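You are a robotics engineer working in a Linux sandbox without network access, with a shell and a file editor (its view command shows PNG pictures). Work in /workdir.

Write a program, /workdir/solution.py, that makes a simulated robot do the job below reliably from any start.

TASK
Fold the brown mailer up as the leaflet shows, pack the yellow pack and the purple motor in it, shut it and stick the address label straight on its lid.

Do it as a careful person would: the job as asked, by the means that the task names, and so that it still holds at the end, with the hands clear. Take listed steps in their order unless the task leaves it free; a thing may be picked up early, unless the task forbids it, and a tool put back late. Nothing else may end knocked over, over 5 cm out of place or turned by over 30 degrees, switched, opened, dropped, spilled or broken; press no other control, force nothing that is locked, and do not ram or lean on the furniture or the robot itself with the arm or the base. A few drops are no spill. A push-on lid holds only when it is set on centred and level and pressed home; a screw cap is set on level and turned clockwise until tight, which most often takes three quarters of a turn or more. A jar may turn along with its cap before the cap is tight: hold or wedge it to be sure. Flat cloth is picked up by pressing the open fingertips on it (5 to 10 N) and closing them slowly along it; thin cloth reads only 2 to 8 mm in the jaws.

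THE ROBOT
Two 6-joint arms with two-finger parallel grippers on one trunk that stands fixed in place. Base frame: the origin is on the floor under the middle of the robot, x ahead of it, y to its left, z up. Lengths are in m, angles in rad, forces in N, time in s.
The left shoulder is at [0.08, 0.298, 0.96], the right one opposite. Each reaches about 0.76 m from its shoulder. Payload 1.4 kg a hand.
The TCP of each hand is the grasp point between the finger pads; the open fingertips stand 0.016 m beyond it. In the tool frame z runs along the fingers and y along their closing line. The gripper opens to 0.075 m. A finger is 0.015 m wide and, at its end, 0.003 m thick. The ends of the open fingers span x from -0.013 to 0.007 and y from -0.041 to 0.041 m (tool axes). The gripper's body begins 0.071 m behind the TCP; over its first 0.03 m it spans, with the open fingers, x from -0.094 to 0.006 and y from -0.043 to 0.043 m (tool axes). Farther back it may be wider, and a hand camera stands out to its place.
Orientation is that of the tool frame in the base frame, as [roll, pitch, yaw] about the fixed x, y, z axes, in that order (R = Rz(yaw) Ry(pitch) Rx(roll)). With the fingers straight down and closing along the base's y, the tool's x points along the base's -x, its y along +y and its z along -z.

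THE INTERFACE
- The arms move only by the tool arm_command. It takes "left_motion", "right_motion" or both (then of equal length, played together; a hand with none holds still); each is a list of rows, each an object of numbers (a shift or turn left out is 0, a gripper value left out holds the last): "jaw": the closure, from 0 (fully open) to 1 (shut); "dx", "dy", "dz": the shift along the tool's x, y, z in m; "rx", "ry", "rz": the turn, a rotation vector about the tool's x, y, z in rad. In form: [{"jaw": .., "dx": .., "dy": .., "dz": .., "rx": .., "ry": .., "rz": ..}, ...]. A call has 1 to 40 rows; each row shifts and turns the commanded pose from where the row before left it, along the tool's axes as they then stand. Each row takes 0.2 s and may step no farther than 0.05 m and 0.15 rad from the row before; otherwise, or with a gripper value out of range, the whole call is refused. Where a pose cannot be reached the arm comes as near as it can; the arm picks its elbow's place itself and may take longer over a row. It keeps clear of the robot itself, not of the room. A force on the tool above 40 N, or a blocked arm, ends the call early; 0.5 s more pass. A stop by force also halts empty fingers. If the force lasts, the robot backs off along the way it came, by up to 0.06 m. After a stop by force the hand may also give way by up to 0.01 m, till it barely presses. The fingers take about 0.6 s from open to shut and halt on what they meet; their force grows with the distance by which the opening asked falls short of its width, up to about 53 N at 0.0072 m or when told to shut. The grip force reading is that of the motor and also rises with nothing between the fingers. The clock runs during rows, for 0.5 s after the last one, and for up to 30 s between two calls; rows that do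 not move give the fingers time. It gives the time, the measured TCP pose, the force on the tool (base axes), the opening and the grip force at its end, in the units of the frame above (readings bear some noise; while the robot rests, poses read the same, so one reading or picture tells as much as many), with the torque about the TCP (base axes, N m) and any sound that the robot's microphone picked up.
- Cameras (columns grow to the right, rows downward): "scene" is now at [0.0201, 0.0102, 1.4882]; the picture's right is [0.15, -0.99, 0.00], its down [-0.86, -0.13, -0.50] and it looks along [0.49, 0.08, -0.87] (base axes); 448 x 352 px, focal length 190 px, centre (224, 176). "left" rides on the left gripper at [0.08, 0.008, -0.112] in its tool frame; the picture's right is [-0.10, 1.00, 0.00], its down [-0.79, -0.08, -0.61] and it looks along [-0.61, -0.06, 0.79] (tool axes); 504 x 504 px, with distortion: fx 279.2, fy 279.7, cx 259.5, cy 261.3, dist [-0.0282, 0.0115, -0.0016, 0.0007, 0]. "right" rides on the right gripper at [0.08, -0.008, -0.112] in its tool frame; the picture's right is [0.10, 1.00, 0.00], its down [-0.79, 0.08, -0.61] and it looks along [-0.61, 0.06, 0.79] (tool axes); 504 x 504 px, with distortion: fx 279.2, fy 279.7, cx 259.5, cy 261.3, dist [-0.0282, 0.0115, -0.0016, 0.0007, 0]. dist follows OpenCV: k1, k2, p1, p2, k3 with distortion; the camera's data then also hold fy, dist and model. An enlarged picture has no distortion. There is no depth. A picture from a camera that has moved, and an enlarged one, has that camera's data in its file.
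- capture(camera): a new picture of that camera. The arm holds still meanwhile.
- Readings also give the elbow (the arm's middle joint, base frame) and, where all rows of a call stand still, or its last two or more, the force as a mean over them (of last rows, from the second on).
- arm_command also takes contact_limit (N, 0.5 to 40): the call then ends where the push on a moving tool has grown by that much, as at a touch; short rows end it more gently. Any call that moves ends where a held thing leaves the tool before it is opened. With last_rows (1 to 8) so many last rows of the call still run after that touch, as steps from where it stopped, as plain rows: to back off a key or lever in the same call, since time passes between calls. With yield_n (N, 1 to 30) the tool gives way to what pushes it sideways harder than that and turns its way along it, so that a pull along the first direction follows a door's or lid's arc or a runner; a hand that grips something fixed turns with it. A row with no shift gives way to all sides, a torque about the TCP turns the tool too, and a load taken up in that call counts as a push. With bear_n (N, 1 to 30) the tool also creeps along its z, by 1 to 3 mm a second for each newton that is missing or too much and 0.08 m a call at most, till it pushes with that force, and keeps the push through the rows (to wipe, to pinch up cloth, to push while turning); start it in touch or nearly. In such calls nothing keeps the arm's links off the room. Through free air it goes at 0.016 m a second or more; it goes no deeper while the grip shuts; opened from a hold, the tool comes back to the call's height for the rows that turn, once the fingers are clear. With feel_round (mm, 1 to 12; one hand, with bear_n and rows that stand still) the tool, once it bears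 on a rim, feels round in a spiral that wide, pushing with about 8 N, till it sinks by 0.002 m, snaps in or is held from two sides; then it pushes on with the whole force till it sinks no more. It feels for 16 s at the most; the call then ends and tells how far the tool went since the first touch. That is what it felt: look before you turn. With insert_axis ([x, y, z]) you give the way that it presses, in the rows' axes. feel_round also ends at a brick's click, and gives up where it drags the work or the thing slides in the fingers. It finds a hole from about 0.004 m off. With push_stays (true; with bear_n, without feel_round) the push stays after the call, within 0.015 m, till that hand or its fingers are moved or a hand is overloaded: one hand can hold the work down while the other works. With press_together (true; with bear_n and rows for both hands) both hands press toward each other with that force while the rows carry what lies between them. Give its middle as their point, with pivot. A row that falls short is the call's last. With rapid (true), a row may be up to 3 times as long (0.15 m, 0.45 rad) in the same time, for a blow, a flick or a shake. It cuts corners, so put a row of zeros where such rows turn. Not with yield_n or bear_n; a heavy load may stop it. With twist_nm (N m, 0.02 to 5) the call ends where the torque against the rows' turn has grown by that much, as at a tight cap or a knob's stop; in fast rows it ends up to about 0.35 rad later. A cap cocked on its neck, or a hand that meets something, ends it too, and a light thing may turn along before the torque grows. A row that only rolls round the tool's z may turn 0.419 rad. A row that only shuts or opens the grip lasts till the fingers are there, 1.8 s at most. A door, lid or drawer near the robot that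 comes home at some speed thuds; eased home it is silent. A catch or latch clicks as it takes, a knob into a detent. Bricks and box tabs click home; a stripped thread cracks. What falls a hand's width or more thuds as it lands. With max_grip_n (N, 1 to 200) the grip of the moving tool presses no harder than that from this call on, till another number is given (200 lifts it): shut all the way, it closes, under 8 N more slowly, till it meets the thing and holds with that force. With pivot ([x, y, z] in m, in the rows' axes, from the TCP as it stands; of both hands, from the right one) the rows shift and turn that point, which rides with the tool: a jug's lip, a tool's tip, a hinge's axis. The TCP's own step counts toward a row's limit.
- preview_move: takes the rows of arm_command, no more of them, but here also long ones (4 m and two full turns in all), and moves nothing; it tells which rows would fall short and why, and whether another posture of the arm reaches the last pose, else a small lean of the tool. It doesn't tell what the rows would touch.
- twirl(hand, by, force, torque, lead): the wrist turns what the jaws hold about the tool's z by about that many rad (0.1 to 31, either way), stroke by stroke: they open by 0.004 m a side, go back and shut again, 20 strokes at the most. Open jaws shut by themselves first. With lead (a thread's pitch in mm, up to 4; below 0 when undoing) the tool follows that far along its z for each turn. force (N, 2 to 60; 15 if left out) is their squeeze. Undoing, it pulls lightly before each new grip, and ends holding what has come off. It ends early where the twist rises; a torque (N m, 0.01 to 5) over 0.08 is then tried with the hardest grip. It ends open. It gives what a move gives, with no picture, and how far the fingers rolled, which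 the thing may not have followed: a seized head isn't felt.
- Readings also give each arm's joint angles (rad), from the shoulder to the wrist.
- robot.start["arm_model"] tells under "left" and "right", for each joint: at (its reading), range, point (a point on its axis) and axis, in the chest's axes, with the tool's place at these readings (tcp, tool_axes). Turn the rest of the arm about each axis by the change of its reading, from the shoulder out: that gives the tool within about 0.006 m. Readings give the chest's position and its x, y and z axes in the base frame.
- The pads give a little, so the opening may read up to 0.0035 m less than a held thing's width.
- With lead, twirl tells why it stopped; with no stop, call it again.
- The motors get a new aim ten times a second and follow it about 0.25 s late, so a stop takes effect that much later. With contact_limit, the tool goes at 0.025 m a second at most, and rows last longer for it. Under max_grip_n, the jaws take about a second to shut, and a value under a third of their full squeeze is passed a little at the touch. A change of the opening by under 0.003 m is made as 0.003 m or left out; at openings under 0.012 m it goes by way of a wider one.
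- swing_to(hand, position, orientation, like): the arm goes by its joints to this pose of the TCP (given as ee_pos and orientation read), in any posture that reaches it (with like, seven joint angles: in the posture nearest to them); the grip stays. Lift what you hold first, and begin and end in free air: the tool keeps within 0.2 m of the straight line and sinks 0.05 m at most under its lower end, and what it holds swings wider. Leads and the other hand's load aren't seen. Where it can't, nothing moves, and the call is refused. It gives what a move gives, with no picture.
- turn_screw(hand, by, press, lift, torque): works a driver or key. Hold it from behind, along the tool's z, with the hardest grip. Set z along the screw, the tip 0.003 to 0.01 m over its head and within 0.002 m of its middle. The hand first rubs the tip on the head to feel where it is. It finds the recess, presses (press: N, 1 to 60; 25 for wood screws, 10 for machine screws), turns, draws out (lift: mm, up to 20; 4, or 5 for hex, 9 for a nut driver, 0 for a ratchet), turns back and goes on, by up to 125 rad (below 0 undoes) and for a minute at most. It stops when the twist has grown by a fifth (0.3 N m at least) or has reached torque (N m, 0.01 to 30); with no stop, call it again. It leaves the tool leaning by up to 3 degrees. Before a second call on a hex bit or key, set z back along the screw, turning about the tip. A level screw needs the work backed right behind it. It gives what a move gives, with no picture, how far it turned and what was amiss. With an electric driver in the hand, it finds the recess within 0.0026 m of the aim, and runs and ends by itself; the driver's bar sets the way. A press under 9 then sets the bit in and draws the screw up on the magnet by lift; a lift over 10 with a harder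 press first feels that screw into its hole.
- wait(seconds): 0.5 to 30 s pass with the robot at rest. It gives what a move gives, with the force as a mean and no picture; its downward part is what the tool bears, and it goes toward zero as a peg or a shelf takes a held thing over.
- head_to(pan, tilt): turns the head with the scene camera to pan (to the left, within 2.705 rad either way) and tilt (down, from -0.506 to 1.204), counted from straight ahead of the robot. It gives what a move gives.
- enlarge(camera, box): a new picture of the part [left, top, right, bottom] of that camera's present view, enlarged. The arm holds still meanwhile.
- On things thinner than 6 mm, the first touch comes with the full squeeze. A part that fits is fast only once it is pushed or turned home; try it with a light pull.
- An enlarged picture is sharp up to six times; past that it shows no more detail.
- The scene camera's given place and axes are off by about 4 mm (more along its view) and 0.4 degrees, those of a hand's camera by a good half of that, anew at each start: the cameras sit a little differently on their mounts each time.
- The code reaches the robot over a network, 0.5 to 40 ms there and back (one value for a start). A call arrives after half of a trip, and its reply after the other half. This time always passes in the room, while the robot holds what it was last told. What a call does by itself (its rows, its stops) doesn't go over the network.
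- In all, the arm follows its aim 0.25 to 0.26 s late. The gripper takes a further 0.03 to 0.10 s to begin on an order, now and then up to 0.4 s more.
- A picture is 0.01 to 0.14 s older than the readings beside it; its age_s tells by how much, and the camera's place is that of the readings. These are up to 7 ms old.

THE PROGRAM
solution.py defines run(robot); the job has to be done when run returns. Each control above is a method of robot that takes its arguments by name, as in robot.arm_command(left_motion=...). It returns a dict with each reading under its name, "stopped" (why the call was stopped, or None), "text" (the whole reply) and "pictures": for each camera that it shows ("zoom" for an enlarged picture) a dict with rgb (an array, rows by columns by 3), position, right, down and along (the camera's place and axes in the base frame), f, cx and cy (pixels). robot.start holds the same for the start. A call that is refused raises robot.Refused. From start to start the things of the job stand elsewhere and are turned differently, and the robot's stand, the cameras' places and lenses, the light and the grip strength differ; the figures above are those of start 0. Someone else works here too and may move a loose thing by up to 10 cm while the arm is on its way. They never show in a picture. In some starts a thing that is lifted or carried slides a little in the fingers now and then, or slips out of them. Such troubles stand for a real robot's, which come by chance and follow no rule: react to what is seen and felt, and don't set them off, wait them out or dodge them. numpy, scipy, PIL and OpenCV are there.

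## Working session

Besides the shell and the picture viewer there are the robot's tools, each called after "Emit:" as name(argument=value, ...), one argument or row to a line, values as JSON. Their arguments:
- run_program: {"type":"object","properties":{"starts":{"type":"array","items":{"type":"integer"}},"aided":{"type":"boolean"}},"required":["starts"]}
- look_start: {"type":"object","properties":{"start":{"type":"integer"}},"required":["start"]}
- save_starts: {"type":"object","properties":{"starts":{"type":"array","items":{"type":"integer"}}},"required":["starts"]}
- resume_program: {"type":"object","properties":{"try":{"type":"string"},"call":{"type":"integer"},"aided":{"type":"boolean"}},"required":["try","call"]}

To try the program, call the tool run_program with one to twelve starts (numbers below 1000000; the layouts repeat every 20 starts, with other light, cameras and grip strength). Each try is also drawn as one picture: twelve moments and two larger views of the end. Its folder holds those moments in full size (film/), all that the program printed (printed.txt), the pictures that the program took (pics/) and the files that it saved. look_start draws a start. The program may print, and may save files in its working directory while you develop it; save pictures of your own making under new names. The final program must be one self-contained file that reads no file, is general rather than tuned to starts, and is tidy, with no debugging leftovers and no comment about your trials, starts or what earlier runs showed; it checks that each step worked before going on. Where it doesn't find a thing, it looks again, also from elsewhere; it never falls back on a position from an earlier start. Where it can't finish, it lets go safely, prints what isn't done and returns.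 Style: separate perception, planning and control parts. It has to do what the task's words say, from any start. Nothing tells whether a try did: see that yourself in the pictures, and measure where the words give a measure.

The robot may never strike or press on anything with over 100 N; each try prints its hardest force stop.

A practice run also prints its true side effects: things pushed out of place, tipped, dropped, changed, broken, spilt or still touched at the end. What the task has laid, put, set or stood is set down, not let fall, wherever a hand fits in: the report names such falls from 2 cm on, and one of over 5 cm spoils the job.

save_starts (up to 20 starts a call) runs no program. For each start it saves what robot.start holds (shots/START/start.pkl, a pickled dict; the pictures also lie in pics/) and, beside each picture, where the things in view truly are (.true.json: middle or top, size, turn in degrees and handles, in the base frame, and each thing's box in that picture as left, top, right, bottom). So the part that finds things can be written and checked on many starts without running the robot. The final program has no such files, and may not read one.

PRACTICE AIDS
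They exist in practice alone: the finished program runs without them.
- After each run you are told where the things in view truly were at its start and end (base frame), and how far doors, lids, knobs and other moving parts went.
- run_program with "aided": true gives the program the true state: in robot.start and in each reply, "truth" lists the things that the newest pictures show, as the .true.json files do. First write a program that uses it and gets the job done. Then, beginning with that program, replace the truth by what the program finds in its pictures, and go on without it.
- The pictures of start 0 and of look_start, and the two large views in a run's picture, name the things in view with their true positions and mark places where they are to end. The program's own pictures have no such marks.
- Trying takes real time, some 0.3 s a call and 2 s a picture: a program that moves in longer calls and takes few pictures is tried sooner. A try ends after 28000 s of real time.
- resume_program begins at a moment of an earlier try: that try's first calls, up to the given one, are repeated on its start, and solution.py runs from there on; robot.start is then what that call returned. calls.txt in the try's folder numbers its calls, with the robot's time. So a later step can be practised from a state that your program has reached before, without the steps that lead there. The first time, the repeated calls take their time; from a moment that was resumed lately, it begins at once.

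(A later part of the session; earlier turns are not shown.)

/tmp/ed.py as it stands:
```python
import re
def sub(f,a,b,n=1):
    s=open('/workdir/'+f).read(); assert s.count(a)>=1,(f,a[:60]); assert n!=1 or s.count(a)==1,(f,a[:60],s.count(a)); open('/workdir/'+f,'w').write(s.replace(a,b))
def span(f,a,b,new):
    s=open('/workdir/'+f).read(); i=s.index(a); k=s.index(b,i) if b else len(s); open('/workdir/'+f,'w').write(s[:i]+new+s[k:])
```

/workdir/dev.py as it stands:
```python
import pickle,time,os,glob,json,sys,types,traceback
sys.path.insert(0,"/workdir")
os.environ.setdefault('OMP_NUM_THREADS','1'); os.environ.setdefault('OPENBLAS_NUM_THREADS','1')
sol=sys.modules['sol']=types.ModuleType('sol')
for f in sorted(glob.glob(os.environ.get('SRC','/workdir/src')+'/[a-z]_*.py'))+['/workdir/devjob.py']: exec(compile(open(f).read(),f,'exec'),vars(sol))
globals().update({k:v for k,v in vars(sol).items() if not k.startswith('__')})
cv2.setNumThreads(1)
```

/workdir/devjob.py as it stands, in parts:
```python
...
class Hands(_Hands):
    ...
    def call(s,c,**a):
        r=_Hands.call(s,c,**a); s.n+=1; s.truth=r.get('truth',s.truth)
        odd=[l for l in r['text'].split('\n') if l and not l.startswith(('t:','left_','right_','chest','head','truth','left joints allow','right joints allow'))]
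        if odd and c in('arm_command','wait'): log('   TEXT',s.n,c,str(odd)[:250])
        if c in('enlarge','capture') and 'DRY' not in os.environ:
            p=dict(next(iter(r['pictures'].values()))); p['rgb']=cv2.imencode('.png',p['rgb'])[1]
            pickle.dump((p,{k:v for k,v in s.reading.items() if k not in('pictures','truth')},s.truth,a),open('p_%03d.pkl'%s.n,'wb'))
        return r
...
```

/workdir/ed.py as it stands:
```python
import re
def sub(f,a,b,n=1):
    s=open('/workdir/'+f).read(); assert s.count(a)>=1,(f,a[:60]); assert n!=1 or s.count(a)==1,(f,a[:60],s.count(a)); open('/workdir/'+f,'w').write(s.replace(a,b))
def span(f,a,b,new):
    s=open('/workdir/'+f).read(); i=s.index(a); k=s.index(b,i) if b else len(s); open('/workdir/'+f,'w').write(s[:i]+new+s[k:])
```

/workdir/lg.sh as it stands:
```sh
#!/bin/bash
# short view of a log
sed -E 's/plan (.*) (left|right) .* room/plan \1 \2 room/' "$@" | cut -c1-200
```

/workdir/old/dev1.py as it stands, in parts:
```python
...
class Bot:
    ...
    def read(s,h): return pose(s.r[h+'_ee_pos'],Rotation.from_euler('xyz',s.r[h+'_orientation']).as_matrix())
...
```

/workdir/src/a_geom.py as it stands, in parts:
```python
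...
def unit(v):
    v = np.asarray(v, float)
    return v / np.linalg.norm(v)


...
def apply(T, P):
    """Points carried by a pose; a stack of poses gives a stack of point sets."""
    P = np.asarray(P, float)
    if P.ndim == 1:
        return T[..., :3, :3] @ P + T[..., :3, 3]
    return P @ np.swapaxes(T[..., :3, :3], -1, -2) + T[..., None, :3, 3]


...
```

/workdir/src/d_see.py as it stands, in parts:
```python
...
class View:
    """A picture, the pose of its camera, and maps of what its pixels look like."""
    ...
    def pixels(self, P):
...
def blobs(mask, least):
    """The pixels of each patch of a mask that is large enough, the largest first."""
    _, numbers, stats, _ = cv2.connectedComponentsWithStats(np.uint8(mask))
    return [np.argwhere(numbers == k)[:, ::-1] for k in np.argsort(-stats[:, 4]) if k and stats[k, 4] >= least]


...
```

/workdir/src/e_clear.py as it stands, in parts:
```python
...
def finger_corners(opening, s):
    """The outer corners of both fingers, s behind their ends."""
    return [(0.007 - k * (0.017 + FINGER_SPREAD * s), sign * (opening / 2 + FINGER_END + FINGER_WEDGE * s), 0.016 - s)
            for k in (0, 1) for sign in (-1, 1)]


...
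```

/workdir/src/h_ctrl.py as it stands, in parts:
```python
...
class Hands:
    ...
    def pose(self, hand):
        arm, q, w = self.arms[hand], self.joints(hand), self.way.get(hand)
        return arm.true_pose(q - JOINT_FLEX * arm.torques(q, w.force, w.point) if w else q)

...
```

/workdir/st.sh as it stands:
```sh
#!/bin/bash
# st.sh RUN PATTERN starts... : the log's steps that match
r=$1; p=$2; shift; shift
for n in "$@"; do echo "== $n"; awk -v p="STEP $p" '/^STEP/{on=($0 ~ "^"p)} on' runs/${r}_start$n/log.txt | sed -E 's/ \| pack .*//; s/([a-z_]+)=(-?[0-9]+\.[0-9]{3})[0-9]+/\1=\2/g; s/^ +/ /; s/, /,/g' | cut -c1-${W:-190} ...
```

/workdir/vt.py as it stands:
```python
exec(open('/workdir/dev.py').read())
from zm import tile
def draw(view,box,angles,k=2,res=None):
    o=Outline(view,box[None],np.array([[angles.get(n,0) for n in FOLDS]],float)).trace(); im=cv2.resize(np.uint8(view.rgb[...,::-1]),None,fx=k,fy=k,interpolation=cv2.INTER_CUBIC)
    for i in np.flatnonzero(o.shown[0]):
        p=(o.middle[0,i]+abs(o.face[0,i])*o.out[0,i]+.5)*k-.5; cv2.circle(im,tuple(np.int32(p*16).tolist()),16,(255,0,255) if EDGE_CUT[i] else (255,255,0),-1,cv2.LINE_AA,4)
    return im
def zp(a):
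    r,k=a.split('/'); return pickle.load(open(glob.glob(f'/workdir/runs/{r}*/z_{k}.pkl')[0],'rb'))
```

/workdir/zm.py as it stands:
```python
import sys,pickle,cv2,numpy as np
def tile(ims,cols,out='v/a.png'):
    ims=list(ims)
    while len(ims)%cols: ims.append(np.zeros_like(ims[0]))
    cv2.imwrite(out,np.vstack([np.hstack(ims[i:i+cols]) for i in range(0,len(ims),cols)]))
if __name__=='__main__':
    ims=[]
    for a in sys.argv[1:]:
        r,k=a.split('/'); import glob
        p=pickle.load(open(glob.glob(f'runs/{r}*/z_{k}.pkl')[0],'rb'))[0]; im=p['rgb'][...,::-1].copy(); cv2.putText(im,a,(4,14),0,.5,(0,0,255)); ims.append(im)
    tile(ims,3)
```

```bash
cd /workdir && python3 - <<'E'
from ed import *
sub('devjob.py',"'left joints allow',","'stops so far','left joints allow',")
E
sed -i "/TEXT.*\['stops so far[^']*'\]$/d" runs/073_start*/log.txt
for n in 0 5 8; do echo == $n; awk '/^STEP/{printf "\n%s %s %s %s %s:",$2,$3,$4,$5,$6} /ELSEWH/{printf " RELOC"} /TROUBLE/{printf " !%s %s %s %s %s",$2,$3,$4,$5,$6} /heard/{printf " click"} /  look/{sub(/ \| pack.*/,""); printf " %s",substr($0,8)}' runs/073_start$n/log.txt | grep -v begin | sed -E 's/ call [0-9]* ?(t=[0-9]*)?//; s/ call:/:/; s/outer/o/g; s/inner/i/g; s/front=/f=/; s/back=/b=/' | cut -c1-170 | tail -n +3; echo; done
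```

```text
== 0
crease_back try 0: p152 445 97 -69.7 f=81 b=89 beL=-13 beR=-13 
set_back_wall 68 try 0: p164 443 96 -70.3 f=84 b=68 beL=-13 beR=-14 
fold_ear back L try 0: p176 442 94 -71.2 f=84 b=67 beL=87 beR=-13 
fold_ear back R try 0: p188 444 97 -70.6 f=84 b=70 beL=88 beR=89 
fold_ear front L try 0: p200 444 95 -71.6 f=84 b=70 feL=89 beL=87 beR=90 
fold_ear front R try 0: p212 445 97 -71.2 f=84 b=70 feL=88 beL=86 feR=95 beR=90 
set_back_wall 87 try 0: p224 443 95 -72.1 f=84 b=83 feL=88 beL=85 feR=95 beR=89 
set_back_wall 87 try 1: p236 442 94 -72.7 f=84 b=86 feL=89 beL=86 feR=96 beR=89 
roll_side L try 0: RELOC !Postponed     p250 535 42 -90.6 f=83 b=85 feL=89 beL=86 feR=96 beR=88 
roll_side L try 0: click p271 532 39 -91.8 f=88 b=88 feL=89 beL=86 oL=89 topL=90 iL=90 feR=96 beR=87 
seat_side L try 0: p280 532 39 -91.8 f=88 b=88 feL=89 beL=86 oL=89 topL=90 iL=90 feR=96 beR=88 
roll_side R try 0: RELOC !Postponed     p294 476 196 -78.1 f=89 b=88 feL=89 beL=86 oL=89 topL=90 iL=90 feR=96 beR=87 
roll_side R try 0: !Trouble a pose is out p319 465 201 -76.8 f=88 b=88 feL=89 beL=86 oL=89 topL=90 iL=90 feR=95 beR=87 oR=89 topR=90 iR=90 
seat_side R try 0: p328 465 201 -77.0 f=88 b=88 feL=89 beL=86 oL=89 topL=90 iL=89 feR=95 beR=87 oR=89 topR=90 iR=90 
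pack pack try 0: !Postponed     p342 446 22 -89.8 f=87 b=89 feL=89 beL=86 oL=89 topL=90 iL=90 feR=95 beR=87 oR=49 topR=52 iR=62 
roll_side R try 1: RELOC !Postponed     p358 475 33 -89.9 f=87 b=89 feL=89 beL=86 oL=89 topL=90 iL=90 feR=95 beR=87 oR=48 topR=52 iR=63 
roll_side R try 1: !Trouble the fingers did not p377 474 39 -90.1 f=87 b=89 feL=89 beL=86 oL=89 topL=90 iL=90 feR=96 beR=87 oR=47 topR=33 iR=58 
roll_side R try 2: RELOC !Trouble the mailer is not

== 5
crease_back try 0: p94 494 3 -105.9 f=82 b=89 beL=-14 beR=-13 
set_back_wall 68 try 0: p106 494 3 -105.6 f=84 b=69 beL=-14 beR=-14 
fold_ear back L try 0: RELOC !Postponed     p120 521 6 -77.5 f=83 b=69 beL=-13 beR=-14 
fold_ear back L try 0: p132 524 3 -78.3 f=84 b=87 beL=37 feR=-6 beR=-13 
set_back_wall 68 try 1: p144 524 3 -77.7 f=84 b=69 beL=36 feR=-6 beR=-13 
fold_ear back L try 1: p156 526 3 -77.7 f=84 b=67 beL=89 feR=-6 beR=-14 
fold_ear back R try 0: RELOC !Postponed     p170 466 57 -81.4 f=83 b=69 beL=89 feR=-6 beR=-13 
fold_ear back R try 0: p182 468 59 -80.7 f=84 b=65 beL=89 feR=-6 beR=84 
fold_ear front L try 0: p194 470 59 -80.7 f=85 b=66 feL=94 beL=89 feR=-6 beR=84 
fold_ear front R try 0: p206 471 61 -79.7 f=84 b=67 feL=94 beL=89 feR=91 beR=84 
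set_back_wall 87 try 0: p218 471 62 -79.2 f=85 b=85 feL=95 beL=88 feR=91 beR=84 
roll_side L try 0: click !Trouble a pose is out p245 473 59 -79.6 f=88 b=88 feL=95 beL=88 oL=89 topL=90 iL=90 feR=92 beR=84 
seat_side L try 0: p254 474 59 -79.4 f=88 b=88 feL=96 beL=88 oL=89 topL=90 iL=90 feR=92 beR=84 
roll_side R try 0: RELOC !Postponed     p268 488 135 -79.6 f=88 b=88 feL=96(!89) beL=88 oL=89 topL=90 iL=90 feR=92 beR=84 
roll_side R try 0: click p293 485 137 -78.7 f=88 b=88 feL=96(!89) beL=88 oL=89 topL=90 iL=90 feR=92 beR=84 oR=89 topR=90 iR=90 
seat_side R try 0: p302 485 137 -78.7 f=88 b=89 feL=96(!89) beL=88 oL=89 topL=90 iL=90 feR=92 beR=84 oR=89 topR=90 iR=90 
pack pack try 0: !Postponed     p316 469 26 -89.1 f=88 b=88 feL=96 beL=88 oL=89 topL=90 iL=90 feR=92 beR=84 oR=89 topR=90 iR=90 
pack pack try 0:

== 8
crease_back try 0: p112 483 22 -91.8 f=81 b=89 beL=-12 beR=-12 
set_back_wall 68 try 0: p124 482 21 -92.1 f=81 b=69 beL=-11 beR=-11 
fold_ear back L try 0: p136 483 20 -92.6 f=81 b=66 beL=89 beR=-11 
fold_ear back R try 0: RELOC !Postponed     p150 434 45 -86.1 f=80 b=67 beL=89 beR=-12 
fold_ear back R try 0: p162 436 48 -85.3 f=80 b=81 beL=89 beR=52 wingR=5 
set_back_wall 68 try 1: p174 436 48 -85.5 f=81 b=69 beL=89 beR=52 wingR=6 
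fold_ear back R try 1: p186 435 48 -85.7 f=81 b=65 beL=89 beR=86 wingR=7 
fold_ear front L try 0: p198 435 47 -86.1 f=82 b=66 feL=95 beL=89 beR=86 wingR=7 
fold_ear front R try 0: p210 435 47 -85.7 f=82 b=66 feL=95 beL=89 feR=91 beR=86 wingR=7 
set_back_wall 87 try 0: p222 435 47 -85.8 f=81 b=86 feL=95 beL=89 feR=91 beR=86 wingR=6 
roll_side L try 0: RELOC !Postponed     p236 463 6 -97.1 f=79 b=84 feL=95 beL=89 feR=91 beR=86 wingR=6 
set_back_wall 87 try 1: p248 463 6 -97.4 f=79 b=86 feL=95 beL=89 feR=91 beR=86 wingR=6 
roll_side L try 0: click p276 461 2 -99.1 f=88 b=88 feL=95 beL=89 oL=89 topL=90 iL=90 feR=91 beR=86 wingR=7 
seat_side L try 0: p285 461 2 -99.1 f=88 b=88 feL=96 beL=89 oL=89 topL=90 iL=90 feR=90 beR=86 wingR=7 
roll_side R try 0: !NoRoom no free route for p291 461 2 -99.1 f=88 b=88 feL=96 beL=89 oL=89 topL=90 iL=90 feR=90 beR=87 wingR=6 
roll_side R try 1: RELOC !Postponed     p305 479 166 -80.8 f=88 b=88 feL=95 beL=89 oL=89 topL=90 iL=90 feR=90 beR=87 wingR=6 
roll_side R try 1: p333 477 166 -81.2 f=88 b=88 feL=95 beL=89 oL=90 topL=90 iL=90 feR=90 beR=87 oR=89 topR=90 iR=90 wingR=6 
seat_side R try 0: click p342 477 166 -81.2 f=88 b=89 feL=96(!89) beL=89 oL=89 topL=90 iL=90 feR=90 beR=87 oR=89 topR=90 iR=90 wingR=7 
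pack pack try 0: !Postponed     p356 472 22 -90.1 f=88 b=89 feL=96 beL=89 oL=89 topL=90 iL=90 feR=90 beR=87 oR=89 topR=90 iR=90 wingR=7 
pack pack try 0:
```

```bash
cd /workdir && cat > t7.py <<'E'
exec(open('vt.py').read())
ims=[]
for n,h in ((10,'left'),(9,'left'),(3,'left')):
    st=pickle.load(open(f'shots/{n}/start.pkl','rb')); v=View(st['pictures'][h]); T=pose(st[h+'_ee_pos'],Rotation.from_euler('xyz',st[h+'_orientation']).as_matrix())
    im=cv2.resize(st['pictures'][h]['rgb'][...,::-1],None,fx=3,fy=3,interpolation=cv2.INTER_CUBIC)
    for p in v.pixels(apply(T,finger_corners(.075,0)+finger_corners(.075,.03))): cv2.circle(im,tuple(np.int32((p+.5)*3).tolist()),2,(0,0,255),-1)
    ims.append(im[650:1000,300:1260])
tile(ims,1)
E
python3 t7.py; head -c 600 runs/073_start0/calls.txt; sed -n 93,94p runs/073_start0/calls.txt | cut -c1-300; for n in 4 9 12 16; do echo; echo == $n; ./lg.sh /tmp/d$n.txt | grep -v '^  look' | awk '/^STEP/{printf "\n%s %s",$2,$3;next}{printf " |%s",$0}' | grep -E 'room (-|[0-5] )|NoRoom|STOP|DONE|Error' | sed -E 's/plan [a-zA-Z_ ]* (left|right)/\1/g; s/ [0-9]+s//g' | cut -c1-160 | head -8; done
```

```text
1 3.0 s arm_command
2 3.0 s enlarge
3 3.0 s enlarge
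4 3.2 s enlarge
5 3.5 s capture
6 6.9 s arm_command
7 8.0 s wait
8 8.0 s capture
9 11.6 s arm_command
10 12.6 s wait
11 12.6 s capture
12 14.5 s arm_command
13 15.6 s wait
14 15.6 s capture
15 19.5 s arm_command
16 20.5 s wait
17 20.5 s capture
18 24.4 s arm_command
19 25.4 s wait
20 25.4 s capture
21 27.4 s arm_command
22 28.4 s wait
23 28.4 s capture
24 31.0 s arm_command
25 32.0 s wait
26 32.0 s capture
27 34.5 s arm_command
28 35.6 s wait
29 35.6 s capture
30 38.9 s arm_command
31 38.9 s enlarge
32 40.1 s enlarge
33 40.3 s capture
34 43.893 148.1 s arm_command
94 149.0 s arm_command

== 4

== 9
 |left room 0 cost 42 5.0s |GUARD? -1 mm at t=0.0 |GUARD? -4 mm at t=0.0 |GUARD? -5 mm at t=0.0 |GUARD? -9 mm at t=0.0 |GUARD? -9 mm at t=0.0 |GUARD? -9 mm at t

== 12

== 16sed: can't read /tmp/d16.txt: No such file or directory
```

View /workdir/v/a.png

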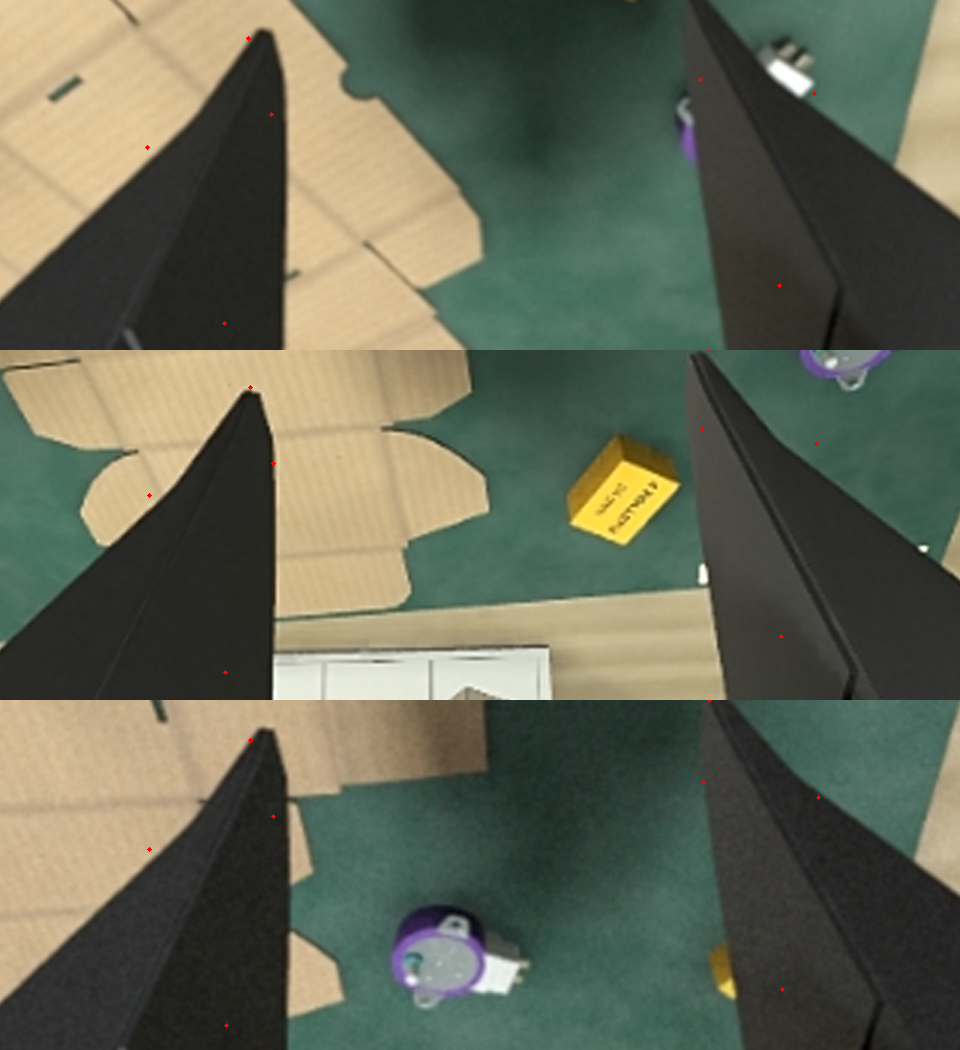

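```bash
cd /workdir && cat > t7.py <<'E'
exec(open('vt.py').read())
ENDS=np.array([(0.0065,y*0.039,0.016) for y in (-1,1)])
def tips(v,tool,bright):
    out=[]
    for p,q in zip(v.pixels(apply(tool,ENDS)),v.pixels(apply(tool,ENDS-[.004,0,.01]))):
        c=np.round(p).astype(int); patch=cv2.resize(bright[c[1]-20:c[1]+21,c[0]-20:c[0]+21],None,fx=4,fy=4,interpolation=cv2.INTER_CUBIC)
        m=blobs(patch<0,500)
        if not m: out.append([np.nan]*2); continue
        P=(m[0]+.5)/4-.5+c-20; d=P@unit(p-q); out.append(P[d>d.max()-3].mean(0)+1.7*unit(p-q))
    return np.array(out)
R=[]
for n in (0,1,3,4,5,6,7,8,9,10,11,13):
  j=pickle.load(open(sorted(glob.glob(f'runs/073_start{n}/mark_*'))[0],'rb'))
  for h in HANDS:
    st=pickle.load(open(f'shots/{n}/start.pkl','rb')); v=View(st['pictures'][h]); T=pose(st[h+'_ee_pos'],Rotation.from_euler('xyz',st[h+'_orientation']).as_matrix())
    g=v.rgb[...,1]; hi=cv2.dilate(g,np.ones((7,7))); lo=cv2.erode(g,np.ones((7,7)))
    dark=(g<85)&(g<1.25*v.rgb[...,0]); br=np.where(hi-lo>30,g-(hi+lo)/2,np.where(dark,-10,10))
    px=tips(v,T,np.float32(br))
    if np.isnan(px).any(): continue
    r=least_squares(lambda x:(v.pixels(apply(T,ENDS-x))-px).ravel(),np.zeros(3))
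    R.append(np.r_[r.x,j.arms[h].errors[12:15]]*1e3); print(n,h[0],R[-1][:3].round(1),(R[-1][3:]-R[-1][:3]).round(1),abs(r.fun).max().round(1),end=' |' if h=='left' else '\n')
R=np.array(R); print(np.median(R,0),np.median(R[:,3:]-R[:,:3],0),(R[:,3:]-R[:,:3]).std(0))
E
python3 t7.py
```

```text
0 l [-0.3  1.8 -1. ] [-1.7 -0.2  1. ] 0.1 |0 r [2.7 0.8 3.3] [-0.7  0.2  0.3] 0.4
1 l [-0.9  0.7  2. ] [-1.1 -0.2  0.1] 0.2 |1 r [  5.6  -6.6 -19.3] [-2.9  6.4 20.6] 14.9
3 l [-2.4 -1.9 -0.3] [-1.2  0.2  0.5] 0.1 |3 r [-7.4  5.3 11. ] [  7.   -4.9 -11.5] 3.8
4 l [-0.3 -1.  -0.8] [-1.  -0.2 -1.3] 0.3 |4 r [-8.5  4.7  8.3] [ 9.8 -4.3 -8.1] 12.9
5 l [ 1.2  0.8 -1.1] [-0.9 -0.3 -0.2] 0.7 |5 r [-2.3  0.4  4.8] [-1.1 -0.1  0.6] 0.0
6 l [ 1.3  0.  -2.3] [-0.7  0.2 -0.6] 0.0 |6 r [-0.2  0.8 -2.1] [-1.4  0.2  0. ] 0.1
7 l [  3.1   3.2 -14.8] [-1.6 -4.2 15.8] 14.5 |7 r [ 1.  -0.4 -0.9] [-1.2  0.5  0.7] 0.3
8 l [ 2.  -0.7 -1. ] [-0.8  0.1  1.3] 0.1 |8 r [-6.   0.9  1.8] [ 5.6 -1.4 -0.7] 11.9
9 l [-1.   0.7  2.2] [-0.7 -0.2 -0.4] 0.1 |9 r [-11.    5.8  13.4] [ 13.8  -6.  -15.7] 12.7
10 l [ 0.4 -0.4 -4.2] [-1.4  0.4 -0.9] 0.1 |10 r [ 2.2  1.3 -1.2] [-1.3 -0.3  1.7] 0.0
11 l [-3.2 -2.6  3.7] [-0.6  0.3 -0.7] 0.2 |11 r [ 3.3 -0.3 -0.1] [-1.3  0.5  0.3] 0.4
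13 l [-1.8  0.3  1.3] [-1.1  0.4  0.1] 0.6 |13 r [  3.3  -5.7 -14.9] [-0.9  2.7 11.8] 10.8
[-0.2617  0.5413 -0.542  -0.2922  0.2248  0.1992] [-1.0635 -0.024   0.1094] [4.051  2.4523 7.242 ]
```

```bash
cd /workdir && wc -l src/*.py devjob.py dev.py
```

```text
   144 src/a_geom.py
   123 src/b_arm.py
    63 src/c_box.py
   346 src/d_see.py
   216 src/e_clear.py
   233 src/f_plan.py
    85 src/g_moves.py
   209 src/h_ctrl.py
   684 src/i_steps.py
   267 src/j_job.py
   139 devjob.py
     7 dev.py
  2516 total
```

```bash
cd /workdir && for s in 4 9 12 16; do echo "== $s"; tail -n 12 /tmp/d$s.txt | cut -c1-220; done; ps aux | grep dry | head
```

```text
== 4
  plan fold the tuck flap right u=0.04 slant=52.5 flip=0.76 reach=0.0322 room 12 cost 5 4s 
  look 472 148 -90.0 front=88 back=87 tuck=52 feL=87 beL=87 outerL=90 topL=90 innerL=90 wingL=93 feR=87 beR=87 outerR=90 topR=90 innerR=90 wingR=93 packIN 38 4 90 motorIN -21 4 -0 feeder 389 -122 -90
STEP shut_lid try 0 call 240 t=531
  plan shut the lid left u=1.95e-06 across=10 flip=-0.801 first_lean=4.58 room 15 cost 7 4s 
  look 472 148 -90.0 front=88 back=87 lid=90 tuck=90 feL=87 beL=87 outerL=90 topL=90 innerL=90 wingL=93 feR=87 beR=87 outerR=90 topR=90 innerR=90 wingR=93 packIN 38 4 90 motorIN -21 4 -0 feeder 389 -122 -90
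STEP stick_label try 0 call 246 t=553
  plan stick the label on right u=-2.6e-05 slant=35.4 skew=-3.48 flip=-0.213 last_slant=25.1 hold_heading=128 hold_tilt=0 room 16 cost 16 3s 
  look 472 148 -90.0 front=88 back=87 lid=90 tuck=90 feL=87 beL=87 outerL=90 topL=90 innerL=90 wingL=93 feR=87 beR=87 outerR=90 topR=90 innerR=90 wingR=93 packIN 38 4 90 motorIN -21 4 -0 feeder 389 -122 -90
STEP smooth_label try 0 call 261 t=585
  plan press the label on left tilt=7.83e-09 flip=-0.547 room 29 cost 3 2s 
  look 472 148 -90.0 front=88 back=87 lid=90 tuck=90 feL=87 beL=87 outerL=90 topL=90 innerL=90 wingL=93 feR=87 beR=87 outerR=90 topR=90 innerR=90 wingR=93 packIN 38 4 90 motorIN -21 4 -0 feeder 389 -122 -90
DONE 613.0999999999992 164.734527519
== 9
== 12
  plan fold the tuck flap left u=0.04 slant=60 flip=1 reach=0.038 room 16 cost 1 4s 
  look 489 -13 -98.0 front=88 back=87 tuck=52 feL=87 beL=87 outerL=90 topL=90 innerL=90 wingL=93 feR=87 beR=87 outerR=90 topR=90 innerR=90 wingR=93 packIN 38 4 90 motorIN -21 4 -0 feeder 386 -286 -90
STEP shut_lid try 0 call 232 t=510
  plan shut the lid right u=0.00141 across=-35 flip=-1 first_lean=5 room 15 cost 10 5s 
  look 489 -13 -98.0 front=88 back=87 lid=90 tuck=90 feL=87 beL=87 outerL=90 topL=90 innerL=90 wingL=93 feR=87 beR=87 outerR=90 topR=90 innerR=90 wingR=93 packIN 38 4 90 motorIN -21 4 -0 feeder 386 -286 -90
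STEP stick_label try 0 call 238 t=532
  plan stick the label on right u=-0.00368 slant=55 skew=-23.1 flip=-0.713 last_slant=34.2 hold_heading=-9.12 hold_tilt=48 room 7 cost 31 3s 
  look 489 -13 -98.0 front=88 back=87 lid=90 tuck=90 feL=87 beL=87 outerL=90 topL=90 innerL=90 wingL=93 feR=87 beR=87 outerR=90 topR=90 innerR=90 wingR=93 packIN 38 4 90 motorIN -21 4 -0 feeder 386 -286 -90
STEP smooth_label try 0 call 253 t=563
  plan press the label on right tilt=12 flip=-0.581 room 18 cost 2 1s 
  look 489 -13 -98.0 front=88 back=87 lid=90 tuck=90 feL=87 beL=87 outerL=90 topL=90 innerL=90 wingL=93 feR=87 beR=87 outerR=90 topR=90 innerR=90 wingR=93 packIN 38 4 90 motorIN -21 4 -0 feeder 386 -286 -90
DONE 591.6999999999996 169.002414533
== 16
agent     4785  0.0  0.0   4320  2696 ?        S    08:35   0:00 grep dry
```

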